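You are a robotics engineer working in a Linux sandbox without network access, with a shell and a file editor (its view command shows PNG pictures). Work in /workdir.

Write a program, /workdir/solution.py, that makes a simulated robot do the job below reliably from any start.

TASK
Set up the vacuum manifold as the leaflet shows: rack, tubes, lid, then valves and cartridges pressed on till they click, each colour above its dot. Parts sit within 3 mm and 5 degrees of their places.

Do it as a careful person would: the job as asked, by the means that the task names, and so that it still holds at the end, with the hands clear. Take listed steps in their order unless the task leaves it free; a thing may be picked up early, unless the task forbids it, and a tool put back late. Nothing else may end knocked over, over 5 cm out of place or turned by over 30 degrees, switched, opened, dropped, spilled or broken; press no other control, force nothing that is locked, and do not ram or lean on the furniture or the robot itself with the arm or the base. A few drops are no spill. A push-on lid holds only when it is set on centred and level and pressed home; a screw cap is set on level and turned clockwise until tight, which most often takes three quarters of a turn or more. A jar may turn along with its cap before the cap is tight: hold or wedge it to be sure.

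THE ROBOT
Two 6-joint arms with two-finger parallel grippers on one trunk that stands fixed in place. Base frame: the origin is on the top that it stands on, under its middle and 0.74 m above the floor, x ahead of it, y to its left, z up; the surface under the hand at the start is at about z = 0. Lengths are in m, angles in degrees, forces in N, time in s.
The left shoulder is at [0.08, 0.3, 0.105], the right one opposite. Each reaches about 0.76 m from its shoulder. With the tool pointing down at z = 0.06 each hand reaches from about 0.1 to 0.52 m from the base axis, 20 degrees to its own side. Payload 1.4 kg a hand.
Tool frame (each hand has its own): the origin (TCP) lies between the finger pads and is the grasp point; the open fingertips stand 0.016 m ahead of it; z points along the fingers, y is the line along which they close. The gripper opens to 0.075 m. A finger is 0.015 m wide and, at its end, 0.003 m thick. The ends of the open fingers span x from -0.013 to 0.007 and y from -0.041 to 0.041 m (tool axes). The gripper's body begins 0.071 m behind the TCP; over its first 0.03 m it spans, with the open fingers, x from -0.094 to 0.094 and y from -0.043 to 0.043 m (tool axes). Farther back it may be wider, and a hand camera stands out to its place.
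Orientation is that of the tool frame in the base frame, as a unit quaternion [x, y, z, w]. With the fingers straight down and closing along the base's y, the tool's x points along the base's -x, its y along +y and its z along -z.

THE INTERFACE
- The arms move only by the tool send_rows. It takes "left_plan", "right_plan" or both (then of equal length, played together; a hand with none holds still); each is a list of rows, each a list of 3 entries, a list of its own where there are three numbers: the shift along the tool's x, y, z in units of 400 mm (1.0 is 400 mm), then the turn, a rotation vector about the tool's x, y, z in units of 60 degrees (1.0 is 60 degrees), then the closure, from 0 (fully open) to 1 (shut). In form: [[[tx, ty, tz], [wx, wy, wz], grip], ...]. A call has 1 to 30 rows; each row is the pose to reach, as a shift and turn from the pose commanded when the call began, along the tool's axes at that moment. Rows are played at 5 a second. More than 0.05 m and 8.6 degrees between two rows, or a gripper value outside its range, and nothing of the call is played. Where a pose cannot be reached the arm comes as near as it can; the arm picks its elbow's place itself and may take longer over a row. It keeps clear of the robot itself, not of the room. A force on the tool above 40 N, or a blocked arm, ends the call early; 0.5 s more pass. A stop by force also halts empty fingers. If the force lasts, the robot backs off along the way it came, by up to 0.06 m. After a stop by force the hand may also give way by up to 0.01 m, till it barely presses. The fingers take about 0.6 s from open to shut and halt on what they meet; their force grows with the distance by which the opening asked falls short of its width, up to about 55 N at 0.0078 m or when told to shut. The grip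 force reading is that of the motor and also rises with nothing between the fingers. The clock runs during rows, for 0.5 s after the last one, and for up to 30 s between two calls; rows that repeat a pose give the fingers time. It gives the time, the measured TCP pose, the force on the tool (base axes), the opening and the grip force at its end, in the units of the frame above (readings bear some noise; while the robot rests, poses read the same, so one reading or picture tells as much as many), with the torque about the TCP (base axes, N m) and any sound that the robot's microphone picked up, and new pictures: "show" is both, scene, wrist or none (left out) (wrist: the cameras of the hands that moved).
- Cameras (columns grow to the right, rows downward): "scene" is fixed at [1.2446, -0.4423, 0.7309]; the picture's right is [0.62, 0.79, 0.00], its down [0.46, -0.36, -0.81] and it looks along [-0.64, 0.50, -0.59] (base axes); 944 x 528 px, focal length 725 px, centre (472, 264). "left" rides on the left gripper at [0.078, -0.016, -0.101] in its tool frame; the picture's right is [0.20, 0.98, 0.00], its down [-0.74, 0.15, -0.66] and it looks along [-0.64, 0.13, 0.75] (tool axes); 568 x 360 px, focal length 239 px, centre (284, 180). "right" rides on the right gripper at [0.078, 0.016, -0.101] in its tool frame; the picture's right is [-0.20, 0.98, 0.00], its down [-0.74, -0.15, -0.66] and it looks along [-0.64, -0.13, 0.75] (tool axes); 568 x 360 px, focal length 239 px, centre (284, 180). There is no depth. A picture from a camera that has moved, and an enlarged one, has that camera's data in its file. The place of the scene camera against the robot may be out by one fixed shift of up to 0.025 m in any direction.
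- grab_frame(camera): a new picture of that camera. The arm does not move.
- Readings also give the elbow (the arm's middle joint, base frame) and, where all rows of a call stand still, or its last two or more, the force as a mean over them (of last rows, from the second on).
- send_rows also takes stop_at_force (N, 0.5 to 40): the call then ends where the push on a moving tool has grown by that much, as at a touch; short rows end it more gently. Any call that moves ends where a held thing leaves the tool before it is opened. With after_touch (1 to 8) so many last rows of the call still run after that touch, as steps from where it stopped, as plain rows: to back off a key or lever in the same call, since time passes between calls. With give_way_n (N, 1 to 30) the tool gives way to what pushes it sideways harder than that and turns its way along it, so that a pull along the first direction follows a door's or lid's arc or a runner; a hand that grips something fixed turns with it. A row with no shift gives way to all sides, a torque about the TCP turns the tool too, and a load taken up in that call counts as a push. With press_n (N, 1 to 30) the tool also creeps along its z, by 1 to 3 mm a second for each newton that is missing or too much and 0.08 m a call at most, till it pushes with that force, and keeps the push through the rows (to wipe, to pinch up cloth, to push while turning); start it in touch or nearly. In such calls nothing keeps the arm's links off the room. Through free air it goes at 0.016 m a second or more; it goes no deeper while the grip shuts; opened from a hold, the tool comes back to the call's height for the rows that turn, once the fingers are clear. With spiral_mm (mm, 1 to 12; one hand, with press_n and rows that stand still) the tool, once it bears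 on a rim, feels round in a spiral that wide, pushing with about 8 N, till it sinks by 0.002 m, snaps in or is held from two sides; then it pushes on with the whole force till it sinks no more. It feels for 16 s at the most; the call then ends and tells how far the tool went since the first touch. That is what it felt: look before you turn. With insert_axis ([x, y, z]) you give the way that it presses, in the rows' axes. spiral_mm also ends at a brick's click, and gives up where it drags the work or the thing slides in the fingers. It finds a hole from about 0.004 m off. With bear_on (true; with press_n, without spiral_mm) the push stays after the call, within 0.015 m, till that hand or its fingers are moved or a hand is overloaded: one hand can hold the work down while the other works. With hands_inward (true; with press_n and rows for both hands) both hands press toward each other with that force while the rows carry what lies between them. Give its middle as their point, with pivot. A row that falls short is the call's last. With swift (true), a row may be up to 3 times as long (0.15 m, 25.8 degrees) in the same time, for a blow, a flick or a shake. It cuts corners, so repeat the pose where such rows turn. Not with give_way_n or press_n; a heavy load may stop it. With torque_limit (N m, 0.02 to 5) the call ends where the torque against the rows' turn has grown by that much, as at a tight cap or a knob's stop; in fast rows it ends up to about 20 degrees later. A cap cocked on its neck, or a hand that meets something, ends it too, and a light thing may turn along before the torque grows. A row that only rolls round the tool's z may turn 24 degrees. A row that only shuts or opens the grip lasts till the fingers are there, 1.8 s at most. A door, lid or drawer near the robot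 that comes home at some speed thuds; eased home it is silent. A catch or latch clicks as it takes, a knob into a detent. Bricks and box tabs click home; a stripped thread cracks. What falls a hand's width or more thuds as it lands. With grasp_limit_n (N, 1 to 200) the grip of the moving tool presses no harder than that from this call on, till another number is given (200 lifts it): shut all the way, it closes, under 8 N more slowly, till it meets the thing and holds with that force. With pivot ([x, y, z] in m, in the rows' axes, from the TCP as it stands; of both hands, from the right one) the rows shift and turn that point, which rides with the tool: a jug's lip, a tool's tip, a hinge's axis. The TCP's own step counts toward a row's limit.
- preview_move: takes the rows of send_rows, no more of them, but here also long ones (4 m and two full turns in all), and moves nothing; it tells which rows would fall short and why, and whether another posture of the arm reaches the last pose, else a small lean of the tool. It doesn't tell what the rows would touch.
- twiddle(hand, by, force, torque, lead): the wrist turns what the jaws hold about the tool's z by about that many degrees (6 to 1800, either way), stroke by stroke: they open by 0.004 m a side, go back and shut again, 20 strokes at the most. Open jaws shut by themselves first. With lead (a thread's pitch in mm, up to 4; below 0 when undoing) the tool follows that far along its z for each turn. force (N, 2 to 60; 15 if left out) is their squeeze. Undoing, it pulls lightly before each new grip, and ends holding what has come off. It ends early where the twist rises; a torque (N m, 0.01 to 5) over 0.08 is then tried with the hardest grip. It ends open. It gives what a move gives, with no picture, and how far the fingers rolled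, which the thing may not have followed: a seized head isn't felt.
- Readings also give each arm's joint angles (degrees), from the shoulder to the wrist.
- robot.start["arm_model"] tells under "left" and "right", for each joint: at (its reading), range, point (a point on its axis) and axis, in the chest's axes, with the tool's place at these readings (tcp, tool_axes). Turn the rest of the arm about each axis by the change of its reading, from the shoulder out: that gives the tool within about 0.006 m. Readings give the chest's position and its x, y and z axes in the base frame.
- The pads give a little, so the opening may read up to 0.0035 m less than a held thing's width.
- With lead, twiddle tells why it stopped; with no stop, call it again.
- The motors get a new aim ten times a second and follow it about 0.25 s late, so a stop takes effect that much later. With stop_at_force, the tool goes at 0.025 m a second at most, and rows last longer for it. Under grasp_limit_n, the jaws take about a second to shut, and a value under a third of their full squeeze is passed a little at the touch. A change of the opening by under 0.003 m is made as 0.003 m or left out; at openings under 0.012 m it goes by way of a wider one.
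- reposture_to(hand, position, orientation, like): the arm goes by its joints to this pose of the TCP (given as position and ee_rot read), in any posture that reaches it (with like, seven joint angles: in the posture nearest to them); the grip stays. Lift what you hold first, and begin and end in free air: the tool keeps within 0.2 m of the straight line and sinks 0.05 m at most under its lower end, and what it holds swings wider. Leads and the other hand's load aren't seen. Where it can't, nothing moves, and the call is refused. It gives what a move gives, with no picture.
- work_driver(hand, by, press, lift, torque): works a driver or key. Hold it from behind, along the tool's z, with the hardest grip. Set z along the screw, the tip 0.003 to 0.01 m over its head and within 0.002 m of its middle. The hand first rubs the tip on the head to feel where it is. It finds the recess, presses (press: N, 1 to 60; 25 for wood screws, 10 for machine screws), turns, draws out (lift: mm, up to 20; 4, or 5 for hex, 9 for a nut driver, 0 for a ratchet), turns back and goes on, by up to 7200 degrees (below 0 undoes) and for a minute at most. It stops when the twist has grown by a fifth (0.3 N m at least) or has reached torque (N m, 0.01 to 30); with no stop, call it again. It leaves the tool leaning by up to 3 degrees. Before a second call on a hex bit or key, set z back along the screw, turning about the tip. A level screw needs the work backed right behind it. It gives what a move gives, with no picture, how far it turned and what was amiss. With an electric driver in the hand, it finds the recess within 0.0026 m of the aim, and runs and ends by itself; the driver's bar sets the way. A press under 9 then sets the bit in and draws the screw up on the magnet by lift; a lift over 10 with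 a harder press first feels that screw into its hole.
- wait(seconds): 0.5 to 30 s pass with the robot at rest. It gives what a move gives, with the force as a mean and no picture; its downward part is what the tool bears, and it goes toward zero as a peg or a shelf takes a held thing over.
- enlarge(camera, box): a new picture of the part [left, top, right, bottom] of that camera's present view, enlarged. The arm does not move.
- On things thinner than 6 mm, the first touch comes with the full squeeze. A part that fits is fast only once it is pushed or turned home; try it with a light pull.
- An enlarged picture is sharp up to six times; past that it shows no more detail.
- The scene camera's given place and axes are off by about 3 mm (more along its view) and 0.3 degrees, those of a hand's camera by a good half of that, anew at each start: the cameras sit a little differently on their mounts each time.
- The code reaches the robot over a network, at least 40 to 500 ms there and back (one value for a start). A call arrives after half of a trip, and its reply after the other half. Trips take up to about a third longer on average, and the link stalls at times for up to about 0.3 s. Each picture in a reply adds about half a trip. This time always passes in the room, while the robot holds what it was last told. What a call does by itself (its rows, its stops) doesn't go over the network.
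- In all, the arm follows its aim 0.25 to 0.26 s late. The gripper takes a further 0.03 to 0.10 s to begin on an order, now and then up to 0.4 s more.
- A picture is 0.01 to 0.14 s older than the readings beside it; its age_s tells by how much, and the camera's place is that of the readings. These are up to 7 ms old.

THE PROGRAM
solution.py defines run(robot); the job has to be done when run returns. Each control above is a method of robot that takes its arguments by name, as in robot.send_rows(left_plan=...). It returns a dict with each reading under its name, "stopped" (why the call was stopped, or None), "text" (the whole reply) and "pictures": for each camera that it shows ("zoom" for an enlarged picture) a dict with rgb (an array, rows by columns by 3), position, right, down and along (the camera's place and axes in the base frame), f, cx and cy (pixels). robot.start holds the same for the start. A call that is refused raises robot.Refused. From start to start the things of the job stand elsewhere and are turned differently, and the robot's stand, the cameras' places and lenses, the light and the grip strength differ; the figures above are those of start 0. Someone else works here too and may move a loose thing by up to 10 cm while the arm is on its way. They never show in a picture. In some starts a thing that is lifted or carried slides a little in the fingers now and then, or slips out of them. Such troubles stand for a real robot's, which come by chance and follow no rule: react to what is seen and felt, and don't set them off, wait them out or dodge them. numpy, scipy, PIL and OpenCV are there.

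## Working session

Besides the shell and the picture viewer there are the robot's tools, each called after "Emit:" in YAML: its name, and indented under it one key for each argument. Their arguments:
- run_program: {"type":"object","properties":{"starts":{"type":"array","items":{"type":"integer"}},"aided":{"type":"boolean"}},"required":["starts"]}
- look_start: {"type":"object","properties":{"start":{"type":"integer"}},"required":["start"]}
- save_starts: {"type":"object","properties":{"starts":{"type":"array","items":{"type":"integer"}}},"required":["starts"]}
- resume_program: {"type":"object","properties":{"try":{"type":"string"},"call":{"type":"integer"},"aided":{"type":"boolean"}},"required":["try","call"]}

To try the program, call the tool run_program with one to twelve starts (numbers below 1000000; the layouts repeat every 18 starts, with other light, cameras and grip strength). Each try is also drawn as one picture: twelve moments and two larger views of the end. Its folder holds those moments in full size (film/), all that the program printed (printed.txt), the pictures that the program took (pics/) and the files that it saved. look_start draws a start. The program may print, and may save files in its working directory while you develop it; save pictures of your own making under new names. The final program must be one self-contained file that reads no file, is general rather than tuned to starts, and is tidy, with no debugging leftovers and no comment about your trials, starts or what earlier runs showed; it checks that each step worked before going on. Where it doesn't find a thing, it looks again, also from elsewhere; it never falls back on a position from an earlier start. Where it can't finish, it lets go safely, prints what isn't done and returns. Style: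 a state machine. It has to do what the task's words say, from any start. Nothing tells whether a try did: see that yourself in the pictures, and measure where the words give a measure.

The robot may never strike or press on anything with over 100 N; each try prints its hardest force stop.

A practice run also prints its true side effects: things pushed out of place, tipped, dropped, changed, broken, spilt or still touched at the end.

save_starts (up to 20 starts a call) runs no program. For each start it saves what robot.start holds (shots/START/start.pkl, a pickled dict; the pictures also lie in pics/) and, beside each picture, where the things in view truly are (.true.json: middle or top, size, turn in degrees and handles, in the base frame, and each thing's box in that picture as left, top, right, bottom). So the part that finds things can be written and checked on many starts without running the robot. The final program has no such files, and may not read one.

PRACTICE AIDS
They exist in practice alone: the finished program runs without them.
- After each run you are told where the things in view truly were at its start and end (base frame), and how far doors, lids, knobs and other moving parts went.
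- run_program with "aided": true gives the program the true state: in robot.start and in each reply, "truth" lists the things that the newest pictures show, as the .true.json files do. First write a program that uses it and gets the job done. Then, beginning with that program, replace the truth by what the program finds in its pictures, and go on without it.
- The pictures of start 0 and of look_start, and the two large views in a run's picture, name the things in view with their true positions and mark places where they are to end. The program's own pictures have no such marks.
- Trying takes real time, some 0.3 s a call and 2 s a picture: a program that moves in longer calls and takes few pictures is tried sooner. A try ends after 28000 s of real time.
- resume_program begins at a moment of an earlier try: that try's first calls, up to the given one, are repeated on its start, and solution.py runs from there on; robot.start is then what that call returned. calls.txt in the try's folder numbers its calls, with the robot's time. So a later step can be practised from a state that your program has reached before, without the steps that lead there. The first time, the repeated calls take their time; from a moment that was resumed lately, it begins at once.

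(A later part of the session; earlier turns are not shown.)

```bash
cd /workdir; cat src/30_vision.py
```

```text
# ---------------------------------------------------------------------------------------------
# Pictures, and what the model predicts in them
# ---------------------------------------------------------------------------------------------

def tones(rgb):
    """Brightness and two hue coordinates that don't depend on it."""
    r, g, b = np.moveaxis(np.log(np.asarray(rgb, np.float32) + 14), -1, 0)
    return np.stack([(r + g) / 2, r - g, b - (r + g) / 2], -1)


CLASS_TONES = {  # middle and spread in the open, and the same behind glass
    "unknown": ((4.70, 0.27, -0.70), (0.70, 0.080, 0.15), (5.80, 0.00, 0.00), (0.20, 0.200, 0.30)),
    "bench": ((5.05, -0.12, -0.51), (0.38, 0.050, 0.11), (4.98, -0.15, -0.48), (0.25, 0.040, 0.07)),
    "dark": ((4.15, 0.00, -0.31), (0.36, 0.080, 0.13), (4.55, -0.03, -0.42), (0.22, 0.055, 0.07)),
    "grey": ((4.92, 0.03, -0.35), (0.24, 0.040, 0.07), (4.95, -0.02, -0.38), (0.13, 0.030, 0.04)),
    "white": ((5.30, 0.08, -0.45), (0.32, 0.055, 0.10), (5.10, -0.01, -0.44), (0.26, 0.050, 0.07)),
    "red": ((4.45, 1.00, -0.95), (0.60, 0.300, 0.40), (4.75, 0.33, -0.62), (0.35, 0.140, 0.14)),
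    "yellow": ((5.05, 0.18, -1.70), (0.55, 0.120, 0.42), (5.00, 0.06, -1.05), (0.35, 0.070, 0.22)),
    "green": ((4.35, -0.75, -0.50), (0.55, 0.210, 0.25), (4.65, -0.40, -0.45), (0.30, 0.095, 0.12)),
    "blue": ((4.10, -0.28, 0.40), (0.60, 0.200, 0.22), (4.55, -0.14, -0.02), (0.35, 0.100, 0.13))}
CLASS_OF = np.array([PAINT[{"hand": "dark", "shade": "dark", "milky": "white", "paper": "white"}.get(name, name)]
                     for name in PAINTS])
VEILED = len(CLASS_TONES)
COLOURED = np.isin(2 * list(CLASS_TONES), COLOURS)


def class_table(column):
    """For each colour, in steps of three, how likely it shows each class (0 to 255)."""
    tone = tones(np.stack(grid(*[np.arange(100) * 3 + 1.5] * 3), -1))
    odds = [np.exp(-0.5 * norm((tone - np.float32(row[column])) / np.float32(row[column + 1])) ** 2)
            for row in CLASS_TONES.values()]
    odds[0] += 0.005
    chance = np.stack(odds, -1) / sum(odds)[:, None]
    chance[:, 0] = 0.5 * (1 - chance[:, COLOURED[:VEILED]].sum(1))
    return (255 * chance).astype(np.uint8).reshape(100, 100, 100, -1)


CLASS_TABLE = np.concatenate([class_table(0), class_table(2)], -1)


class Lens:
    """A pinhole camera at a pose."""

    def __init__(self, picture, pose=None):
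        self.focal, self.middle = picture["f"], np.array([picture["cx"], picture["cy"]]) - 0.5
        self.size, self.pose = np.array(np.shape(picture["rgb"])[1::-1]), pose

    def pixels(self, points):
        """Pixels of points given in the camera's frame."""
        return self.focal * points[..., :2] / np.maximum(points[..., 2:], 1e-3) + self.middle

    def project(self, points):
        return self.pixels(carry(inverse(self.pose), points))

    def rays(self, pixels):
        flat_rays = (np.asarray(pixels, float) - self.middle) / self.focal
        return unit(np.concatenate([flat_rays, np.ones(flat_rays.shape[:-1] + (1,))], -1)) @ self.pose[:3, :3].T

    def inside(self, pixels, border=0):
        return np.all((pixels >= border) & (pixels <= self.size - 1 - border), -1)

    def scale(self, point):
        """Pixels a metre at a point."""
        return self.focal / max(carry(inverse(self.pose), point)[2], 0.03)


def bench_colour(rgb):
    """The colour of the lit bench in a picture, or None if it shows too little of it."""
    pixels = np.asarray(rgb, np.float32)[::4, ::4].reshape(-1, 3)
    _, redness, blueness = tones(pixels).T
    lit = pixels[:, 1] > 0.45 * np.percentile(pixels[:, 1], 98)
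    pixels = pixels[(redness < -0.03) & (redness > -0.3) & (blueness < -0.25) & lit]
    if len(pixels) < 0.08 * len(lit):
        return None
    return np.median(pixels[pixels[:, 1] >= np.percentile(pixels[:, 1], 35)], axis=0)


class View(Lens):
    """One picture, balanced so that the bench has its usual colour."""

    def __init__(self, camera, picture, balance):
        super().__init__(picture)
        self.rgb = cv2.GaussianBlur(np.asarray(picture["rgb"], np.float32), (0, 0), 0.7) * np.float32(balance)
        self.camera, self.maps = camera, {}

    def classes(self, blur=0):
        """How likely each pixel shows each class.  Blurred by so many pixels, it is thinned out as much."""
        if blur not in self.maps:
            if blur:
                rows, columns = (np.minimum(np.arange(0, size, blur) + blur // 2, size - 1) for size in self.size[::-1])
                blurred = cv2.blur(cv2.blur(self.classes(), (2 * blur + 1,) * 2), (blur, blur))
                self.maps[blur] = blurred[np.ix_(rows, columns)]
            else:
                r, g, b = np.moveaxis(np.minimum(self.rgb / 3, 99).astype(np.uint8), -1, 0)
                self.maps[blur] = CLASS_TABLE[r, g, b]
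        return self.maps[blur]


class Hits:
    """What rays from one point meet among placed shapes, each given as (owner, pose, solids)."""

    def __init__(self, shapes, origin, rays):
        self.origin, self.rays, self.count = origin, rays, 0
        self.depth = np.where(rays[:, 2] < -1e-3, -origin[2] / np.minimum(rays[:, 2], -1e-3), 9.0)
        x, y, _ = self.points().T
        self.paint = np.where((x > 0) & (x < 1.0) & (y > -0.33) & (y < 0.42), PAINT["bench"], PAINT["unknown"])
        self.shape, self.upward = np.full(len(rays), -1), np.ones(len(rays))
        self.veils = {PAINT[name]: np.full(len(rays), np.inf) for name in ("clear", "glass")}
        for _, pose, solids in shapes:
            self.add(pose, solids)

    def add(self, pose, solids):
        start, local = carry(inverse(pose), self.origin), self.rays @ pose[:3, :3]
        for solid in solids:
            offset = solid.centre - start
            gap = offset @ offset - solid.reach ** 2
            near = np.flatnonzero(local @ offset > np.sqrt(gap)) if gap > 0 else np.arange(len(local))
            if not len(near):
                continue
            depth, normal = solid.hit(start, local[near])
            if solid.paint in self.veils:
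                np.minimum.at(self.veils[solid.paint], near, depth)
                continue
            closer = depth < self.depth[near]
            near = near[closer]
            self.depth[near], self.paint[near], self.shape[near] = depth[closer], solid.paint, self.count
            self.upward[near] = normal[closer] @ pose[2, :3]
        self.count += 1

    def points(self):
        return self.origin + self.depth[:, None] * self.rays

    def colours(self):
        rgb = PAINT_RGB[self.paint] * (0.75 + 0.25 * self.upward)[:, None]
        for paint, depth in self.veils.items():
            rgb += (depth < self.depth)[:, None] * PAINT_OPACITY[paint] * (PAINT_RGB[paint] - rgb)
        return rgb

    def classes(self):
        return (CLASS_OF[self.paint] + VEILED * (self.veils[PAINT["glass"]] < self.depth)) * (self.paint > 0)


def outline_samples(view, pose, solids, spacing):
    """Points and tangents on a shape's edges and silhouettes, about `spacing` pixels apart."""
    eye = carry(inverse(pose), view.pose[:3, 3])
    points, tangents = [np.zeros((0, 3))], [np.zeros((0, 3))]
    for solid in solids:
        step = max(spacing * norm(solid.centre - eye) / view.focal, 1.2 * MM, solid.reach / 25)
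        for start, end, radius in solid.lines:
            count = int(norm(end - start) / step)
            along = start + ((np.arange(count) + 0.5) / max(count, 1))[:, None] * (end - start)
            tangent = unit(end - start)
            to_eye = eye - start - ((eye - start) @ tangent) * tangent
            sine = min(radius / max(norm(to_eye), 1e-6), 1.0)
            across = np.sqrt(1 - sine ** 2) * np.cross(tangent, unit(to_eye))
            for side in (-1, 1) if radius else (0,):
                outward = radius * (side * across + sine * unit(to_eye))
                buried = (outward * ((start + end) / 2 - solid.centre) < -1e-9).any()
                points.append(along[:0 if buried else count] + outward)
                tangents.append(np.tile(tangent, (len(points[-1]), 1)))
        for centre, axis, radius in solid.circles:
            count = max(int(2 * np.pi * radius / step), 8)
            radial = ring(axis, count)
            points.append(centre + radius * radial)
            tangents.append(np.cross(axis, radial))
    groups = np.repeat(np.arange(len(points)), [len(p) for p in points])
    return np.vstack(points), np.vstack(tangents), groups


class Outline:
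    """The visible edges of some owners in a view, with the step of colour expected across each."""

    def __init__(self, view, shapes, owners, spacing=4):
        self.view = view
        eye, to_camera, columns = view.pose[:3, 3], inverse(view.pose), []
        for index, (owner, pose, solids) in enumerate(shapes):
            local, tangent, group = outline_samples(view, pose, solids if owner in owners else [], spacing)
            columns.append((local, carry(pose, local), tangent @ pose[:3, :3].T,
                            np.full(len(local), index), group + 1000 * index))
        local, points, tangent, shape, group = (np.concatenate(column) for column in zip(*columns))
        seen = carry(to_camera, points)
        pixel = view.pixels(seen)
        along = view.pixels(carry(to_camera, points + 0.1 * MM * tangent)) - pixel
        scale = view.focal / np.maximum(seen[:, 2], 1e-3)
        keep = np.flatnonzero((seen[:, 2] > 0.03) & view.inside(pixel, 4) & (norm(along) > 0.02 * MM * scale))
        normal = unit(along[keep, ::-1] * (1, -1))
        pixel, scale, depth = pixel[keep], scale[keep], norm(points[keep] - eye)
        aside = np.maximum(1.6, 1.4 * MM * scale)[:, None] * normal
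        hits = Hits(shapes, eye, view.rays(np.vstack([pixel + part * aside for part in (-1, 1, 0, -0.3, 0.3)])))
        rgb, paint, reach, met = (a.reshape((5, len(keep)) + a.shape[1:])
                                  for a in (hits.colours(), hits.paint, hits.depth, hits.shape))
        open_side = paint[:2] == PAINT["unknown"]
        hidden = reach[2] < depth - np.where(met[2] == shape[keep], 6 * MM, 2 * MM)
        hidden |= ((reach[:2] < depth - 12 * MM) & (met[:2] != shape[keep])).any(0)
        hidden |= (open_side & (reach[:2] < depth + 4 * MM)).any(0) | open_side.all(0)
        kind = CLASS_OF[paint]
        good = ~hidden & (kind[0] != kind[1]) & (kind[:2] == kind[3:]).all(0) & (norm(rgb[1] - rgb[0]) > 28)
        self.local, self.points, self.shape, self.group = (a[keep][good] for a in (local, points, shape, group))
        self.normal, self.scale = normal[good], scale[good]
        self.sides, self.open_side = rgb[:2, good], open_side[:, good]

    def match(self, pixel, reach):
        """Distance along each normal from `pixel` to the likeliest edge; NaN where there is none."""
        half = int(np.ceil(reach.max())) + 3
        offsets = np.arange(-half, half + 1, dtype=np.float32)
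        where = (pixel[:, None] + offsets[:, None] * self.normal[:, None]).astype(np.float32)
        profile = cv2.remap(self.view.rgb, where[..., 0], where[..., 1], cv2.INTER_LINEAR,
                            borderMode=cv2.BORDER_REPLICATE)
        before, after, offsets = profile[:, :-4], profile[:, 4:], offsets[2:-2]
        first = np.where(self.open_side[0, :, None, None], before, self.sides[0][:, None])
        second = np.where(self.open_side[1, :, None, None], after, self.sides[1][:, None])
        expected, change = second - first, profile[:, 3:-1] - profile[:, 1:-3]
        strength = np.maximum((change * unit(expected)).sum(-1), 0)
        hue_miss = sum(norm((tones(seen + 25) - tones(want + 25)) * (0.55, 1.2, 0.9)) ** 2
                       for seen, want in ((before, first + expected / 8), (after, second - expected / 8)))
        peak = (strength >= np.roll(strength, 1, 1)) & (strength > np.roll(strength, -1, 1))
        peak &= (strength > np.maximum(7, 0.1 * norm(expected))) & (strength > 0.5 * norm(change))
        peak &= (np.abs(offsets) <= reach[:, None]) & (hue_miss < 0.8)
        merit = peak * np.sqrt(strength) * np.exp(-2 * hue_miss - (offsets / reach[:, None]) ** 2)
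        best = np.clip(merit.argmax(1), 1, len(offsets) - 2)
        low, top, high = (strength[np.arange(len(best)), best + k] for k in (-1, 0, 1))
        fine = 0.5 * (high - low) / np.maximum(2 * top - low - high, 1e-6)
        return np.where(merit.max(1) > 0, offsets[best] + np.clip(fine, -1, 1), np.nan)


def sphere_points(count):
    height, angle = 1 - (2 * np.arange(count) + 1) / count, np.arange(count) * np.pi * (3 - np.sqrt(5))
    return np.column_stack([np.sqrt(1 - height ** 2) * np.cos(angle), np.sqrt(1 - height ** 2) * np.sin(angle), height])


class Aspects:
    """For each direction of view, points that a group of shapes shows, with their classes, and points
    just outside of it, with the negative of the class that has to end before them."""

    DIRECTIONS, COUNT, SIZE = sphere_points(300), 480, 80

    def __init__(self, shapes, centre, reach):
        self.shapes, self.centre, self.reach = shapes, centre, reach
        self.points = np.zeros((len(self.DIRECTIONS), self.COUNT, 3), np.float32)
        self.classes = np.zeros(self.points.shape[:2], np.int8)

    def take(self, eyes, count):
        nearest = ((eyes - self.centre) @ self.DIRECTIONS.T).argmax(1)
        for index in np.unique(nearest):
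            if not self.classes[index, 0]:
                self.draw(index)
        return self.points[nearest, :count], self.classes[nearest, :count]

    def draw(self, index):
        direction, border, aloft = self.DIRECTIONS[index], 3.5 * MM + 0.06 * self.reach, shift(z=5.0)
        steps = np.linspace(-1, 1, self.SIZE) * (self.reach + border)
        shapes = [(owner, aloft @ pose, solids) for owner, pose, solids in self.shapes]
        hits = Hits(shapes, carry(aloft, self.centre + 2 * direction),
                    unit(np.stack(grid(steps, steps), -1) @ ring(direction, 4)[:2] - 2 * direction))
        gap, nearest = ndimage.distance_transform_edt((hits.shape < 0).reshape(self.SIZE, -1), steps[1] - steps[0],
                                                      return_indices=True)
        gap, nearest = gap.ravel(), (nearest[0] * self.SIZE + nearest[1]).ravel()
        classes = hits.classes()[nearest] * np.select([gap == 0, np.abs(gap / border - 0.75) < 0.3], [1, -1])
        shown = np.flatnonzero(classes)
        if not len(shown):
            self.points[index], self.classes[index] = self.centre, PAINT["white"]
            return
        inner = np.maximum(classes[shown], 0)
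        weight = np.bincount(inner)[inner] ** -0.4
        weight[inner == 0] *= 0.5 * weight[inner > 0].sum() / weight[inner == 0].sum()
        marks = shown[np.searchsorted(np.cumsum(weight) / weight.sum(), np.arange(self.COUNT) * 0.618034 % 1)]
        hits.depth = hits.depth[nearest]
        self.points[index], self.classes[index] = hits.points()[marks] - aloft[:3, 3], classes[marks]


class Backdrop(Hits):
    """The model drawn coarsely into a view, to weigh what a thing would add to it."""

    def __init__(self, view, shapes):
        self.view, self.step = view, int(view.size[0] // 140)
        columns, rows = (np.arange(0, size, self.step) + (self.step - 1) / 2 for size in view.size)
        self.rows = len(rows)
        super().__init__(shapes, view.pose[:3, 3], view.rays(np.stack(grid(columns, rows), -1)))

    def cell(self, column, row):
        return column // self.step * self.rows + row // self.step

    def weigh(self, thing, poses, blur_mm=0.0, count=Aspects.COUNT):
        """For the points of a thing at each pose: what speaks for it there, what speaks against it,
        how much could speak for it at best, and whether it is a coloured one."""
        view = self.view
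        in_camera = (inverse(view.pose) @ poses).astype(np.float32)
        points, classes = thing.aspects.take(inverse(in_camera)[:, :3, 3], count)
        seen = carry(in_camera, points)
        pixel = np.rint(view.pixels(seen))
        inside = view.inside(pixel) & (seen[..., 2] > 0.02)
        column, row = np.moveaxis((pixel * inside[..., None]).astype(int), -1, 0)
        cell = self.cell(column, row)
        scale = view.focal / np.maximum(carry(in_camera, thing.centre)[:, 2], 0.05)
        blur = blur_mm * MM * np.median(scale)
        blur = int(2 ** min(np.round(np.log2(blur)), 5)) if blur > 0.71 else 0
        chances, column, row = view.classes(blur), column // max(blur, 1), row // max(blur, 1)
        depth = norm(seen)
        weight = (inside & (depth < self.depth[cell] + 6 * MM + 0.1 * (classes < 0) * thing.reach)) * 1.5 / count
        weight *= np.minimum(thing.reach * scale / 16, 1)[:, None]
        behind, kind = self.classes()[cell], np.abs(classes)
        kind = np.where(self.veils[PAINT["glass"]][cell] < depth, kind % VEILED + VEILED, kind)
        behind = np.where(kind > VEILED, behind % VEILED + VEILED * (behind > 0), behind)
        own = chances[row, column, kind] / 255
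        against = np.where(classes > 0, chances[row, column, behind] / 255, own * (behind != kind) * ((behind > 0) | COLOURED[kind]))
        return weight * own * (classes > 0), weight * against, weight * (classes > 0), COLOURED[kind]
```

```bash
cd /workdir; cat src/40_world.py
```

```text
# ---------------------------------------------------------------------------------------------
# The world model and its filter
# ---------------------------------------------------------------------------------------------

def spread(shifts_mm, turns_deg):
    return np.concatenate([np.broadcast_to(shifts_mm, 3) * MM, np.broadcast_to(turns_deg, 3) * DEG])


class Frame:
    """A pose relative to a parent frame, with six error states in the filter."""

    def __init__(self, world, parent=None, local=np.eye(4), sigma=np.zeros(6)):
        self.world, self.parent, self.local = world, parent, local
        self.states = world.new_states(sigma)
        world.frames.append(self)

    def pose(self):
        error = self.world.error[self.states]
        local = self.local @ nudge(error) if error.any() else self.local
        return local if self.parent is None else self.parent.pose() @ local

    def jacobian(self):
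        """Twist about the base origin for each error state."""
        out = np.zeros((6, len(self.world.error))) if self.parent is None else self.parent.jacobian()
        out[:, self.states] = adjoint(self.pose())
        return out

    def loosen(self, sigma, axes=None):
        """Adds an uncertainty, given in the frame's own axes or in those of a pose."""
        mapping = np.eye(6) if axes is None else adjoint(inverse(self.pose()) @ axes)
        self.world.covariance[self.states, self.states] += (mapping * sigma ** 2) @ mapping.T


class Thing(Frame):
    """A thing of the job.  Its `sureness` is the evidence so far that it isn't the other way round."""

    def __init__(self, world, kind, colour=None):
        super().__init__(world)
        self.kind, self.colour, self.known, self.fitted, self.sureness = kind, colour, False, False, 0.0
        self.name = f"{colour} {kind}" if colour else kind
        self.solids = SHAPES[kind](colour)
        self.skin = skin_points(self.solids, 5 * MM if colour else 12 * MM)
        self.corners = self.skin[ConvexHull(self.skin).vertices]
        self.centre = (self.skin.min(0) + self.skin.max(0)) / 2
        self.reach = norm(self.skin - self.centre).max()
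        self.aspects = Aspects([(self, np.eye(4), self.solids)], self.centre, self.reach)

    def middle(self):
        return carry(self.pose(), self.centre)

    def band(self):
        """The middle of a part's coloured band."""
        return carry(self.pose(), self.solids[0].centre)

    def lineage(self):
        """The thing, what it sits on, and so on."""
        return [self] + (self.parent.lineage() if isinstance(self.parent, Thing) else [])

    def family(self):
        """The thing and all that sits on it."""
        return [thing for thing in self.world.everything if self in thing.lineage() and (thing.known or thing is self)]

    def regroup(self):
        """From now on the thing is searched for together with what sits on it."""
        shapes = [(thing, inverse(self.pose()) @ thing.pose(), thing.solids) for thing in self.family()]
        self.aspects = Aspects(shapes, self.centre, self.reach)

    def put(self, pose, sigma, parent=None, axes=None):
        """Sets it at a pose, with an uncertainty in the base's axes about its middle (or in given axes)."""
        self.parent, self.known = parent or self.world.bench, True
        self.local = inverse(self.parent.pose()) @ pose
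        self.world.fade(self.states, 0.0)
        self.loosen(sigma, shift(*self.middle()) if axes is None else axes)


class Linkage:
    """An arm as it truly stands: its foot is off, and each joint has an offset and a give under load."""

    PRIOR = np.array([1.2, 1.2, 1.2, 2.5, 2.5, 2.5, 0.01, 0.1, 0.1, 0.7, 1.5, 1.0]) * DEG

    def __init__(self, world, hand, joints):
        self.world, self.hand, self.read = world, hand, joints
        self.foot = Frame(world, None, shift(*SHOULDER[hand]), spread((6, 4, 3), (0.4, 1.0, 0.1)))
        self.states, self.values = world.new_states(self.PRIOR), np.zeros(len(self.PRIOR))
        self.loads = weight_torques(hand, joints)

    def set_reading(self, joints):
        self.read, self.loads = joints, weight_torques(self.hand, joints)

    def misreading(self, loads):
        values = self.values + self.world.error[self.states]
        return values[:6] + values[6:] * loads

    def joints(self):
        return self.read + self.misreading(self.loads)

    def reading_for(self, joints):
        return joints - self.misreading(weight_torques(self.hand, joints))

    def displacement(self):
        return self.foot.pose() @ shift(*-SHOULDER[self.hand])

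    def links(self, joints):
        return list(self.displacement() @ np.array(link_poses(self.hand, joints)))

    def pose(self):
        return self.displacement() @ tool_pose(self.hand, self.joints())

    def jacobian(self):
        out = self.foot.jacobian()
        twists = adjoint(self.displacement()) @ joint_twists(self.hand, self.joints())
        out[:, self.states] = np.hstack([twists, twists * self.loads])
        return out


def picture_pose(picture):
    pose = shift(*picture["position"])
    pose[:3, :3] = Rotation.from_matrix(np.array([picture[k] for k in ("right", "down", "along")]).T).as_matrix()
    return pose


def read_joints(reply, hand):
    """Joint angles from a reply, sharpened by its finer readings of the tool's and elbow's places."""
    a, side = np.array(reply[hand + "_joint angles"]) * DEG, SIDES[hand]
    joints = np.array([-side * a[0], a[1], a[3], a[4], -side * (a[5] - np.pi / 2), -side * a[6]])
    poses, twists = link_poses(hand, joints), joint_twists(hand, joints)
    rows, misses = [np.eye(6) / (0.04 * DEG)], [np.zeros(6)]
    for key, link in (("_position", 6), ("_elbow", 2)):
        point = poses[link][:3, 3]
        rows.append((twists[:3] + np.cross(twists[3:].T, point).T) * (np.arange(6) < link) / (0.1 * MM))
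        misses.append((reply[hand + key] - point) / (0.1 * MM))
    return joints + np.linalg.lstsq(np.vstack(rows), np.concatenate(misses), rcond=None)[0]


class World:
    """Where everything is, and how sure that is."""

    HAND_SLACK = spread(1.2, 0.3)

    def __init__(self, start):
        self.error, self.covariance, self.frames = np.zeros(0), np.zeros((0, 0)), []
        self.bench = Frame(self, None, shift(0.3), spread((25, 25, 0), (0, 0, 1)))
        self.cameras = {"scene": Frame(self, None, picture_pose(start["pictures"]["scene"]), spread(14, 0.35))}
        self.arms, self.hands, self.openings = {}, {}, {}
        for hand in SIDES:
            self.arms[hand] = Linkage(self, hand, read_joints(start, hand))
            self.hands[hand] = Frame(self, self.arms[hand], np.eye(4), self.HAND_SLACK)
            mount = inverse(self.hands[hand].pose()) @ picture_pose(start["pictures"][hand])
            self.cameras[hand] = Frame(self, self.hands[hand], mount, spread((1.2, 1.2, 2), 0.2))
        self.large = [Thing(self, kind) for kind in ("stand", "tank", "lid", "rack", "leaflet", "board")]
        self.stand, self.tank, self.lid, self.rack, self.leaflet, self.board = self.large
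        self.parts = {(kind, colour): Thing(self, kind, colour)
                      for kind in ("tube", "cartridge", "valve") for colour in COLOURS}
        self.everything = self.large + list(self.parts.values())
        self.take_reading(start)

    def new_states(self, sigma):
        count = len(sigma)
        self.error, self.covariance = np.pad(self.error, (0, count)), np.pad(self.covariance, (0, count))
        self.covariance[-count:, -count:] = np.diag(sigma ** 2)
        return slice(len(self.error) - count, len(self.error))

    def fade(self, states, keep):
        self.covariance[states] *= keep
        self.covariance[:, states] *= keep

    def take_reading(self, reply):
        """Follows the arms.  What the arm's model leaves unexplained is forgotten as the arm moves on."""
        for hand, arm in self.arms.items():
            joints, frame = read_joints(reply, hand), self.hands[hand]
            keep = np.exp(-np.sqrt(np.abs(joints - arm.read).max() / (80 * DEG)))
            frame.local = nudge(keep * twist_of(frame.local))
            self.fade(frame.states, keep)
            frame.loosen(self.HAND_SLACK * np.sqrt(1 - keep ** 2))
            arm.set_reading(joints)
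            self.openings[hand] = reply[hand + "_gripper_width"]

    def things(self):
        return [thing for thing in self.everything if all(link.known for link in thing.lineage())]

    def held_by(self, hand):
        return next((thing for thing in self.things() if thing.parent is self.hands[hand]), None)

    def in_hand(self, thing):
        return thing.parent in self.hands.values()

    def tool_at(self, hand, joints):
        return self.arms[hand].links(joints)[-1] @ self.hands[hand].local

    def joints_for(self, hand, tool):
        """True joint angles for true tool pose(s)."""
        return solve_joints(hand, inverse(self.arms[hand].displacement()) @ tool @ inverse(self.hands[hand].local))

    def arm_shapes(self, hand, joints=None):
        arm = self.arms[hand]
        tool = self.hands[hand].pose() if joints is None else self.tool_at(hand, joints)
        links = arm.links(arm.joints() if joints is None else joints)
        shapes = [(hand, pose, solids) for pose, solids in zip(links, LINK_SHAPES)]
        shapes += [(hand, tool @ shift(y=side * self.openings[hand] / 2), FINGER_SHAPES[side]) for side in (-1, 1)]
        return shapes + [(hand, tool, HAND_SHAPES[hand]), (hand, tool @ self.cameras[hand].local, CAMERA_SHAPE)]

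    def still_shapes(self, without=()):
        shapes = [(thing, thing.pose(), thing.solids) for thing in self.things() if thing not in without]
        return shapes + [(None, np.eye(4), FIXTURE_SHAPE)]

    def obstacles(self, without=None):
        """The still shapes but for a thing and what sits on it; what is lost from sight counts where it last was."""
        others = [thing for thing in self.everything if thing.parent and without not in thing.lineage()]
        return [(thing, thing.pose(), thing.solids) for thing in others] + [(None, np.eye(4), FIXTURE_SHAPE)]

    def shapes(self, camera=None):
        """All that is in the model, but for the body of a hand's own camera."""
        arms = [self.arm_shapes(hand)[:-1 if hand == camera else None] for hand in SIDES]
        return self.still_shapes() + arms[0] + arms[1]

    def relative_jacobian(self, frame, reference, axes):
        """Twist of a frame against another, in the axes of a pose, for each error state."""
        return adjoint(inverse(axes)) @ (frame.jacobian() - reference.jacobian())

    def doubt(self, frame, reference, axes):
        """Covariance of a frame against another, in the axes of a pose."""
        jacobian = self.relative_jacobian(frame, reference, axes)
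        return jacobian @ self.covariance @ jacobian.T

    def edge_equations(self, outline, things, reach_mm):
        """Normal equations of one view's edges, and for each thing how many edges fit, of how many."""
        view, camera = outline.view, self.cameras[outline.view.camera]
        view.pose, camera_jacobian = camera.pose(), camera.jacobian()
        information, pull, tally = np.zeros_like(self.covariance), np.zeros_like(self.error), {}
        owned = {things[index]: outline.shape == index for index in np.unique(outline.shape)}
        for thing, own in owned.items():
            outline.points[own] = carry(thing.pose(), outline.local[own])
        seen = carry(inverse(view.pose), outline.points)
        reach = np.clip(reach_mm * MM * outline.scale, 1.5 + reach_mm / 2, 40)
        miss = outline.match(view.pixels(seen), reach)
        found, miss = np.isfinite(miss), np.nan_to_num(miss)
        slope = np.column_stack([outline.normal, -(outline.normal * seen[:, :2]).sum(1) / seen[:, 2]])
        slope = (slope * view.focal / seen[:, 2:]) @ view.pose[:3, :3].T
        rows = np.hstack([slope, np.cross(outline.points, slope)])
        sigma = np.hypot(0.4, 0.25 * MM * outline.scale)
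        _, group, size = np.unique(outline.group, return_inverse=True, return_counts=True)
        weight = found / (1 + (miss / np.maximum(1.5 * sigma, reach / 3)) ** 2) ** 2
        weight /= sigma ** 2 * (1 + size[group] / 3)
        for thing, own in owned.items():
            jacobian = thing.jacobian() - camera_jacobian
            weighted = rows[own].T * weight[own]
            information += jacobian.T @ (weighted @ rows[own]) @ jacobian
            pull += jacobian.T @ (weighted @ miss[own])
            tally[thing] = np.array([(found & (np.abs(miss) < 2.2 * sigma))[own].sum(), own.sum()])
        return information, pull, tally

    def fit(self, views, reaches=(6, 4, 3, 2, 1.5, 1), only=None):
        """Matches the known things' edges in present views, and tallies them by view and thing.
        Nothing is kept until `accept` is called."""
        things = self.things()
        for step, reach in enumerate(reaches):
            if step in (0, len(reaches) // 2):
                self.aim(views)
                outlines = [Outline(view, self.shapes(view.camera), only or things) for view in views]
            information, pull = np.zeros_like(self.covariance), np.zeros_like(self.error)
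            tally = {view: {} for view in views}
            for outline in outlines:
                if len(outline.local):
                    more_information, more_pull, tally[outline.view] = self.edge_equations(outline, things, reach)
                    information, pull = information + more_information, pull + more_pull
            posterior = np.linalg.solve(np.eye(len(pull)) + self.covariance @ information, self.covariance)
            self.error = posterior @ (pull + information @ self.error)
        self.aim(views)
        return (posterior + posterior.T) / 2, tally

    def aim(self, views):
        for view in views:
            view.pose = self.cameras[view.camera].pose()

    def accept(self, posterior):
        """Moves the error states into the poses and values that they belong to."""
        self.covariance = posterior
        for frame in self.frames:
            frame.local = frame.local @ nudge(self.error[frame.states])
        for arm in self.arms.values():
            arm.values = arm.values + self.error[arm.states]
        self.error[:] = 0

    def guess(self, views, error=0.0):
        self.error[:] = error
        self.aim(views)

    def mark(self):
        """The filter's state, to go back to."""
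        return (self.covariance.copy(), {frame: (frame.parent, frame.local) for frame in self.frames},
                {arm: arm.values for arm in self.arms.values()})

    def rewind(self, mark, kept=()):
        """Goes back to a mark, but for some frames.  Gives what was learnt since, as error states."""
        learnt, self.covariance = np.zeros_like(self.error), mark[0].copy()
        for frame, (parent, local) in mark[1].items():
            if frame not in kept:
                learnt[frame.states] = twist_of(inverse(local) @ frame.local)
                frame.parent, frame.local = parent, local
        for arm, values in mark[2].items():
            learnt[arm.states], arm.values = arm.values - values, values
        self.error[:] = 0
        return learnt
```

```bash
cd /workdir; cat src/50_find.py
```

```text
# ---------------------------------------------------------------------------------------------
# Finding things, and keeping track of them
# ---------------------------------------------------------------------------------------------

WORK_AREA = np.array([[-0.05, -0.33], [0.85, 0.42]])
NEARBY, ANYWHERE = 0.14, 2.0
SURE = 150.0
RESTING = spread((0.25, 0.25, 0.02), (0.01, 0.01, 0.12))
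GRIPPED = spread(0.15, 0.3)
SLIDING = spread((2, 0, 2), (0, 4, 0))
SEATED = {"rack": spread((1.2, 1.2, 0.3), (0.1, 0.1, 0.6)), "lid": spread((1, 1, 0.6), (0.2, 0.1, 0.5)),
          "tube": spread((0.8, 0.8, 0.3), 0.8), "valve": spread((0.2, 0.2, 0.7), 0.5),
          "cartridge": spread((0.4, 0.4, 0.7), 0.8)}
STEADY_LEANS = {"tube": (0.0, 90 * DEG), "valve": (0.0, 90 * DEG, np.pi), "cartridge": (0.0, 87.3 * DEG)}
PROPPED_LEANS = (65 * DEG, 77 * DEG, 101 * DEG)


def in_work_area(points):
    return ((points[..., :2] > WORK_AREA[0]) & (points[..., :2] < WORK_AREA[1])).all(-1)


def over_tank(tank, points):
    return (np.abs(carry(inverse(tank.pose()), points)[..., :2]) < (0.1, 0.045)).all(-1)


def distances(shapes, points, within=0.05):
    """Distance from each point to the bench or the nearest hard solid; exact only up to `within`."""
    every = points.reshape(-1, 3)
    out = np.minimum(every[:, 2], within)
    low, high = every.min(0) - within, every.max(0) + within
    for _, pose, solids in shapes:
        hard = [solid for solid in solids if solid.hard]
        centres, reaches = carry(pose, np.array([s.centre for s in hard])), np.array([[s.reach] for s in hard])
        close = ((centres + reaches > low) & (centres - reaches < high)).all(1)
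        if close.any():
            local = carry(inverse(pose), every)
            for solid in itertools.compress(hard, close):
                near = np.flatnonzero(norm(local - solid.centre) < solid.reach + out)
                out[near] = np.minimum(out[near], solid.distance(local[near]))
    return out.reshape(points.shape[:-1])


def climb(merit, pose, axes, covariance, rounds=6, count=140):
    """Improves a pose by drawing twists (in the given axes) ever closer around the best ones."""
    random, mean = np.random.default_rng(1), np.zeros(6)
    for left in range(rounds, 0, -1):
        twists = random.multivariate_normal(mean, covariance, count, method="eigh", check_valid="ignore")
        twists[0] = mean
        elite = twists[np.argsort(-merit(axes @ nudge(twists) @ inverse(axes) @ pose, left / rounds))[:count // 10]]
        mean, covariance = elite[:count // 30].mean(0), np.cov(elite.T) + 0.12 * covariance
    best = axes @ nudge(mean) @ inverse(axes) @ pose
    return merit(best[None], 0.0)[0], best


def seat_on(world, thing, colour=None):
    """The thing that a thing belongs on, and its pose there."""
    if thing.kind == "rack":
        return world.tank, shift(z=TANK_FLOOR)
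    if thing.kind == "lid":
        return world.tank, shift(z=TANK_RIM - LID_SEAT)
    colour = colour or thing.colour
    if thing.kind == "tube":
        facing = np.sign(world.rack.pose()[:3, 0] @ world.tank.pose()[:3, 0])
        return world.rack, shift(facing * PORT_X[colour], 0, RACK_FLOOR)
    if thing.kind == "valve":
        return world.lid, shift(PORT_X[colour], 0, LID_TOP - TIP)
    return world.parts["valve", colour], shift(z=LENGTH["valve"] - TIP)


def sockets(world, thing):
    """Each known place that is made to take a thing, as its holder and the thing's pose there."""
    seats = []
    if thing.colour:
        depth = RAIL_TOP["valve"] - TIP if thing.kind == "valve" else BOARD_TOP
        seats += [(world.stand, seat) for seat in shift(SLOT_X, SLOT_Y[thing.kind], depth)]
        seats += [seat_on(world, thing, colour) for colour in COLOURS]
    elif thing.kind in ("rack", "lid"):
        seats += [(world.tank, seat_on(world, thing)[1] @ turn(2, yaw)) for yaw in (0, np.pi)]
    return [(holder, holder.pose() @ seat) for holder, seat in seats if holder.known and lean_of(holder.pose()) < 0.2]


def freedom(thing, pose):
    """How far a pose from a search may be off, in the base's axes."""
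    if thing.kind in ("rack", "lid"):
        return spread((3, 3, 1.5), (1.2, 1.2, 2))
    if not thing.colour:
        return spread(thing.reach / MM / 30 * np.array([1, 1, 0]), (0, 0, 2))
    if np.abs(lean_of(pose) - np.array(STEADY_LEANS[thing.kind])).min() < 1.2 * DEG:
        return spread((1.5, 1.5, 0), (0, 0, 6 * np.sin(lean_of(pose))))
    return spread(1.5, (4, 4, 6))


def suppose(thing, parent, pose):
    """Puts a thing where a search suggests."""
    if parent is thing.world.bench:
        thing.put(pose, 1.5 * freedom(thing, pose) + spread(0.15, 0.4 if thing.colour else 0.02))
    elif isinstance(parent, Thing):
        thing.put(pose, SEATED[thing.kind], parent, pose)
    else:
        thing.put(pose, SLIDING + GRIPPED, parent, parent.pose())
    for member in set(thing.family()) - {thing}:
        member.loosen(SEATED[member.kind])


class Finder:
    """Searches the present views for things that the model lacks."""

    def __init__(self, world, views):
        self.world, self.views = world, views
        self.backdrops = [Backdrop(view, world.shapes(view.camera)) for view in views]

    def evidence(self, thing, poses, blur_mm=0.0, count=Aspects.COUNT):
        """Sums for, against and at best (first axis), over plain and coloured points (second axis)."""
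        sums = np.zeros((3, 2, len(poses)))
        for backdrop in self.backdrops:
            for part in np.array_split(np.arange(len(poses)), len(poses) * count // 40000 + 1):
                *terms, coloured = backdrop.weigh(thing, poses[part], blur_mm, count)
                sums[:, :, part] += [[(term * ~coloured).sum(1), (term * coloured).sum(1)] for term in terms]
        return sums

    def support(self, thing, poses, blur_mm=0.0, count=Aspects.COUNT):
        """By how much the thing would explain the views better, and by how much it could at best."""
        pro, against, shown = self.evidence(thing, poses, blur_mm, count)
        gain = pro - against
        if thing.kind in ("cartridge", "lid"):
            return np.minimum(gain.sum(0), 0.15 * gain.sum(0) + 4 * gain.min(0)), shown.sum(0)
        return gain.sum(0), shown.sum(0)

    def unrest(self, thing, poses, coarseness=0.0):
        """A penalty for poses in which a thing would float, or sink into something."""
        skin = thinned(thing.skin, 45) if thing.colour else np.vstack([thinned(thing.skin, 120), thing.corners])
        points = carry(poses, skin)
        gaps = distances(self.world.still_shapes([thing]), points, 0.02) / MM
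        if not thing.colour:
            afloat = np.minimum(gaps, (points[..., 2] - BOARD_TOP) / MM).min(1)
            return np.maximum(np.maximum(afloat, -gaps.min(1)) - 2 - 3 * coarseness, 0) * 0.08
        upper = skin[:, 2] > thing.centre[2] + 4 * MM
        afloat = np.where(np.abs(poses[:, 2, 2]) > 0.95, gaps.min(1), np.maximum(gaps[:, upper].min(1), gaps[:, ~upper].min(1)))
        return (np.maximum(afloat - 1.5, 0) + np.maximum(-gaps.min(1) - 1.5, 0)) * 0.08

    def large_seeds(self, thing):
        low, high = WORK_AREA + (((0.8, 0.35), (0.2, -0.15)) if thing.kind == "leaflet" else ((0.2, 0.1), (-0.05, -0.03)))
        span = {"rack": np.pi, "board": np.pi / 2, "leaflet": np.pi / 3}.get(thing.kind, 2 * np.pi)
        x, y, yaw = grid(np.arange(low[0], high[0], 0.02), np.arange(low[1], high[1], 0.02),
                         np.arange(-span / 2, span / 2, 15 * DEG))
        seeds, tank = flat(x, y, BOARD_TOP / 2 if thing.kind in ("rack", "lid") else 0.0, yaw), self.world.tank
        if thing.kind == "lid" and tank.known:
            seeds[over_tank(tank, seeds[:, :3, 3]), 2, 3] = TANK_RIM - LID_SEAT
        return seeds

    def part_seeds(self, thing, count=1500):
        """Standing and lying poses that put a part's coloured band on pixels that nothing explains."""
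        random, paint, seeds = np.random.default_rng(2), PAINT[thing.colour], [np.zeros((0, 4, 4))]
        for backdrop in self.backdrops:
            view, behind = backdrop.view, backdrop.points()
            explained = ndimage.binary_dilation((backdrop.paint == paint).reshape(-1, backdrop.rows)).ravel()
            row, column = np.nonzero(view.classes(1)[..., paint::VEILED].max(-1) > 150)
            cell = backdrop.cell(column, row)
            veiled = backdrop.classes()[cell] >= VEILED
            free = ~explained[cell] & ~np.isin(backdrop.paint[cell], (PAINT["unknown"], PAINT["hand"], PAINT["paper"]))
            free &= (veiled | (view.classes(1)[row, column, paint] > 150)) & (backdrop.rays[cell, 2] < -0.2)
            if free.sum() < 6:
                continue
            pick = random.choice(np.flatnonzero(free), count)
            rays = view.rays(np.column_stack([column[pick], row[pick]]))
            leans = random.choice(3 * STEADY_LEANS[thing.kind][thing.kind != "valve":] + PROPPED_LEANS, count)
            poses = turn(2, random.uniform(0, 2 * np.pi, count)) @ turn(1, leans)
            ground = np.choose(random.integers(3, size=count), [0, BOARD_TOP, behind[cell[pick], 2]])
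            band = carry(poses, thing.solids[0].centre)
            height = ground - carry(poses, thing.skin)[..., 2].min(1) + band[:, 2]
            eye = view.pose[:3, 3]
            poses[:, :3, 3] = eye + rays * ((height - eye[2]) / rays[:, 2])[:, None] - band
            seeds.append(poses[in_work_area(poses[:, :3, 3])])
        return np.concatenate(seeds)

    def levelled(self, thing, pose):
        """A part that nearly lies flat, laid flat on what is under it."""
        lying, middle = STEADY_LEANS[thing.kind][1], carry(pose, thing.centre)
        if abs(lean_of(pose) - lying) * thing.reach > 4 * MM:
            return pose
        level = flat(*middle, np.arctan2(pose[1, 2], pose[0, 2])) @ turn(1, lying) @ shift(*-thing.centre)
        drops = carry(level, thing.skin)[:, 2].min() - np.array([0, BOARD_TOP])
        level = shift(z=-drops[np.abs(drops).argmin()]) @ level
        sunk = distances(self.world.still_shapes([thing]), carry(level, thing.skin)).min() < -1.5 * MM
        return pose if sunk or np.abs(drops).min() > 5 * MM else level

    def candidates(self, thing, radius, loose):
        """The best places of a thing within a radius of its last one, as (merit, parent, pose), the best first."""
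        blur_mm, last, held = 3 if thing.colour else 10, thing.pose(), self.world.in_hand(thing)

        def near(poses):
            return norm((carry(poses, thing.centre) - carry(last, thing.centre))[..., :2]) < (radius if thing.parent else ANYWHERE)

        def merit(poses, coarseness):
            gains, bests = self.support(thing, poses, 0.6 * blur_mm * coarseness ** 2, Aspects.COUNT if thing.kind == "board" else 120)
            if held:
                slips = twist_of(inverse(thing.parent.pose()) @ poses @ inverse(thing.local)) / (SLIDING + GRIPPED)
                return gains - 0.2 * bests - 0.03 * norm(slips)
            return gains - 0.2 * bests - self.unrest(thing, poses, coarseness)

        def steadiness(pose):
            return 0.78 if thing.colour and freedom(thing, pose).all() else 1

        def improve(pose):
            return climb(merit, pose, shift(*carry(pose, thing.centre)), np.diag((2.2 * freedom(thing, pose)) ** 2))

        if held:
            value, pose = climb(merit, last, thing.parent.pose(), np.diag((3 * SLIDING) ** 2), 8, 300)
            return [(value, thing.parent, pose)]
        found = []
        for holder, pose in (socket for socket in sockets(self.world, thing) if near(socket[1])):
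            (gain,), (shown,) = self.support(thing, pose[None])
            found.append((1.3 * gain - 0.2 * shown, holder, pose))
        if not loose:
            return sorted(found, key=lambda entry: -entry[0])
        seeds = self.part_seeds(thing) if thing.colour else self.large_seeds(thing)
        seeds = seeds[near(seeds)]
        if len(seeds):
            seeds = seeds[np.argsort(-self.support(thing, seeds, blur_mm, 45)[0])[:500]]
            seeds = seeds[np.argsort(-merit(seeds, 1.0))]
        if thing.parent is self.world.bench or thing.parent and not thing.colour:
            seeds = np.concatenate([last[None], seeds])
        for _ in range(5):
            if not len(seeds):
                break
            value, pose = improve(seeds[0])
            if thing.colour and freedom(thing, seeds[0]).all():
                value, pose = improve(self.levelled(thing, pose))
            found.append((value * steadiness(pose), self.world.bench, pose))
            ends = carry(seeds, thing.centre + thing.reach * np.array([[-1], [1]]) * (UP if thing.colour else (1, 0, 0)))
            seeds = seeds[norm((ends - ends[0]) * (1, 1, 5)).max(1) > 0.7 * thing.reach]
        if thing.parent is self.world.bench:
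            best = max(value for value, _, _ in found)
            if merit(last[None], 0.0)[0] > 0.3 * best:
                found.append((best * steadiness(last) - self.unrest(thing, last[None])[0], thing.parent, last))
        return sorted(found, key=lambda entry: -entry[0])

    def try_out(self, thing, parent, pose):
        """Fits a thing from a pose on.  Gives the filter's result and a merit, which is zero for a poor fit."""
        suppose(thing, parent, pose)
        reaches = (2.5, 1.5, 1, 1) if thing.colour else (7, 5, 3, 2, 1.5, 1)
        posterior, tally = self.world.fit(self.views, reaches, thing.family())
        (gain,), (shown,) = self.support(thing, thing.pose()[None])
        fitting, count = edge_counts(tally.values(), thing.family())
        if fitting > 0.45 * count + 40 and self.agreement(thing) > 0.5:
            gain = max(gain, 0.21, 0.31 * shown)
        traced = fitting > (0.4 * count + 2 if thing.colour else least_share(thing) * count + 15) or thing.kind == "leaflet"
        good = traced and gain > max(0.2, 0.3 * shown)
        return posterior, gain * (0.5 + fitting / (count + 4)) * good

    def find(self, thing, radius, loose):
        """Puts a thing into the model if it is found in a socket or, with `loose`, anywhere else."""
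        world, candidates, merits = self.world, self.candidates(thing, radius, loose), []
        mark, last = world.mark(), thing.pose()
        for value, parent, pose in candidates[:3]:
            if value > (max(0.04, 0.7 * candidates[0][0]) if merits else -0.2):
                merits.append(self.try_out(thing, parent, pose)[1] * max(value, 0.04))
                world.rewind(mark)
        thing.known = False
        world.aim(self.views)
        if max(merits, default=0) > 0:
            world.accept(self.try_out(thing, *candidates[np.argmax(merits)][1:])[0])
            axis = 2 if thing.colour else 0
            facing, moved = thing.pose()[:3, axis] @ last[:3, axis], norm(thing.middle() - carry(last, thing.centre))
            thing.sureness *= np.sign(facing) * (abs(facing) > 0.8 and moved < 60 * MM)

    def include(self, thing):
        for backdrop, member in itertools.product(self.backdrops, thing.family()):
            backdrop.add(member.pose(), member.solids)

    def agreement(self, thing):
        """The share of a known thing that has its colours in the views; near one if little of it shows."""
        pro, _, shown = self.evidence(thing, thing.pose()[None])[:, 1 if thing.colour else 0:, 0].sum(1)
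        return (pro + 0.15) / (shown + 0.15)


def edge_counts(tallies, things):
    """How many edges of some things fit, and how many there are."""
    return sum((tally[thing] for tally in tallies for thing in things if thing in tally), np.zeros(2))


def edge_share(tallies, things):
    """The share of edges that fit; a fair one if there are few."""
    fitting, count = edge_counts(tallies, things)
    return (fitting + 20) / (count + 27)


def least_share(thing):
    """The share of a thing's edges that has to fit.  Half of a plain board's fit even if it is off."""
    return 0.7 if thing.kind == "board" else 0.45


def edges_fit(tallies, thing):
    """Whether a thing's edges fit in each view and in all together, by themselves or along with what sits on it."""
    return any(min(edge_share(tallies, things), *(edge_share([tally], things) + 0.08 for tally in tallies)) >= least_share(thing)
               for things in ([thing], thing.family()))


def both_ways(thing):
    """A thing's pose, and the one with its ends swapped that looks much the same."""
    swap = shift(z=2 * thing.solids[0].centre[2]) @ turn(1, np.pi) if thing.colour else turn(2, np.pi)
    return thing.pose(), thing.pose() @ swap


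def weigh_both_ways(world, views, thing):
    """Adds what the views say about which way round a thing is, and turns it if they speak for that."""
    poses, middle = both_ways(thing), thing.middle()
    if thing.colour and abs(distances(world.still_shapes([thing]), carry(poses[1], thing.skin)).min()) > 5 * MM:
        return
    for view in (view for view in views if carry(inverse(view.pose), middle)[2] > 0.08):
        steps = np.linspace(-1.3, 1.3, 64) * thing.reach * view.scale(middle)
        pixels = np.rint(view.project(middle) + np.stack(grid(steps, steps), -1)).astype(int)
        pixels = pixels[view.inside(pixels)]
        others = [shape for shape in world.shapes(view.camera) if shape[0] is not thing]
        for sign, pose in zip((1, -1), poses):
            kinds = Hits(others + [(thing, pose, thing.solids)], view.pose[:3, 3], view.rays(pixels)).classes()
            chances = view.classes()[pixels[:, 1], pixels[:, 0], kinds] / 255
            thing.sureness += sign * chances.sum() * min(steps[1] - steps[0], 2) ** 2 / 4
    if thing.sureness < 0:
        thing.put(poses[1], freedom(thing, poses[1]) / 2)
        thing.sureness *= -1


def pull_in(world, views, things):
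    """Where a hand's camera seems too far off for matching edges, sets the error states by a coarse search.
    Tells whether that was so."""
    wanted, anchor, moved = {}, world.bench, False
    for view in views:
        camera, axes = world.cameras[view.camera], shift(*carry(view.pose, 0.25 * UP))
        if camera in wanted or view.camera == "scene":
            wanted.setdefault(camera, inverse(view.pose) @ anchor.pose())
            continue
        backdrop = Backdrop(view, [shape for shape in world.shapes(view.camera) if shape[0] not in things])
        shown = [thing for thing in things if backdrop.weigh(thing, thing.pose()[None])[2].sum() > 0.15]
        covariance = 2 * world.doubt(things[0], camera, axes) + np.diag(spread(2, 0.3) ** 2)

        def merit(moves, coarseness):
            weighed = [backdrop.weigh(thing, moves @ thing.pose(), 12 * coarseness ** 2, 100) for thing in shown]
            twists = twist_of(inverse(axes) @ moves @ axes)
            surprise = (twists @ np.linalg.inv(covariance) * twists).sum(1)
            return sum((pro - against).sum(1) for pro, against, _, _ in weighed) - 0.015 * surprise

        value, move = climb(merit, np.eye(4), axes, covariance, 8, 300)
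        better = value > 1.15 * merit(np.eye(4)[None], 0.0)[0] + 0.2
        wanted[camera] = inverse(view.pose) @ (move if better else np.eye(4)) @ anchor.pose()
        moved |= better
    jacobian = np.vstack([world.relative_jacobian(things[0], camera, np.eye(4)) for camera in wanted])
    noise = np.diag(np.tile(spread(0.2, 0.03) ** 2, len(wanted)))
    gain = world.covariance @ jacobian.T @ np.linalg.inv(jacobian @ world.covariance @ jacobian.T + noise)
    first = inverse(anchor.pose()) @ things[0].pose()
    for _ in range(3):
        moves = np.array([camera.pose() @ seen @ first @ inverse(things[0].pose()) for camera, seen in wanted.items()])
        world.error += gain @ twist_of(moves).ravel()
    return moved


def track(world, views, guess=0.0):
    """Fits the known things to views, but for views from a hand that won't fit at all."""
    landmarks = [thing for thing in world.things() if not world.in_hand(thing) and thing is not world.leaflet]
    fits = []
    for coarse in (False, True):
        world.guess(views, guess)
        if not coarse or landmarks and views and pull_in(world, views, landmarks):
            fits.append((*world.fit(views), world.error.copy()))
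    posterior, tally, error = max(fits, key=lambda fit: edge_counts(fit[1].values(), world.things()) @ (1, -0.3))
    world.guess(views, error)
    sound = [view for view in views if view.camera == "scene" or edge_share([tally[view]], landmarks) > 0.4]
    return (posterior, tally) if sound == views else track(world, sound, guess)


def seek(world, views, radii, plausible):
    """Searches for things, each within its radius; a plausible one that isn't found stays where it was.
    A loose tube shows little but its band, which other parts have too, so it is the last to be looked for."""
    finder, found = Finder(world, views), []
    tubes = [(thing, True) for thing in radii if thing.kind == "tube"]
    for thing, loose in [(thing, thing.kind != "tube") for thing in radii] + tubes:
        rivals = [part for part in world.parts.values() if part.colour == thing.colour and part is not thing]
        if thing.known or (thing, loose) in tubes and not thing.parent and not all(part.known for part in rivals):
            continue
        finder.find(thing, radii[thing], loose)
        if thing.known:
            found.append(thing)
        elif loose and thing in plausible:
            thing.known = all(norm(part.band() - thing.band()) > 12 * MM for part in rivals if part in found)
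        if thing.known:
            finder.include(thing)
    return found


def observe(world, views, sought=(), radius=NEARBY):
    """Brings the model up to date with present views.  Sought things are searched for anew, and so is any
    loose thing that isn't where it was; one that is plainly gone becomes unknown.  Gives the things found."""
    for thing in world.things():
        if world.in_hand(thing):
            thing.loosen(SLIDING / 4, thing.parent.pose())
        elif thing.parent is world.bench:
            thing.loosen(RESTING, shift(*thing.middle()))
    mark, (posterior, tally) = world.mark(), track(world, views)
    finder = Finder(world, list(tally))
    agreement = {thing: finder.agreement(thing) for thing in world.things()}
    mistakable = [part.colour for part in sought if part.kind == "cartridge" and not part.parent]
    loose = [thing for thing in world.things() if not thing.fitted or thing is world.lid]
    doubted = [thing for thing in world.things() if thing in sought or thing in loose and (
        agreement[thing] < 0.5 or thing.colour in mistakable and thing.parent is world.bench or not edges_fit(tally.values(), thing))]
    for thing in doubted:
        thing.known = False
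    world.accept(track(world, list(tally))[0] if doubted else posterior)
    world.aim(views)
    radii = {thing: radius if thing in sought else NEARBY for thing in world.everything if thing in sought or thing in doubted}
    found = seek(world, views, radii, [thing for thing in doubted if agreement[thing] > 0.4 or world.in_hand(thing)])
    if found:
        world.guess(views, world.rewind(mark, found))
        for thing in found:
            suppose(thing, thing.parent, thing.pose())
        world.accept(track(world, views, world.error.copy())[0])
    for thing in world.things():
        if thing.kind in ("tank", "lid", "valve") and thing.parent is world.bench and thing.sureness < SURE:
            weigh_both_ways(world, views, thing)
    return found
```

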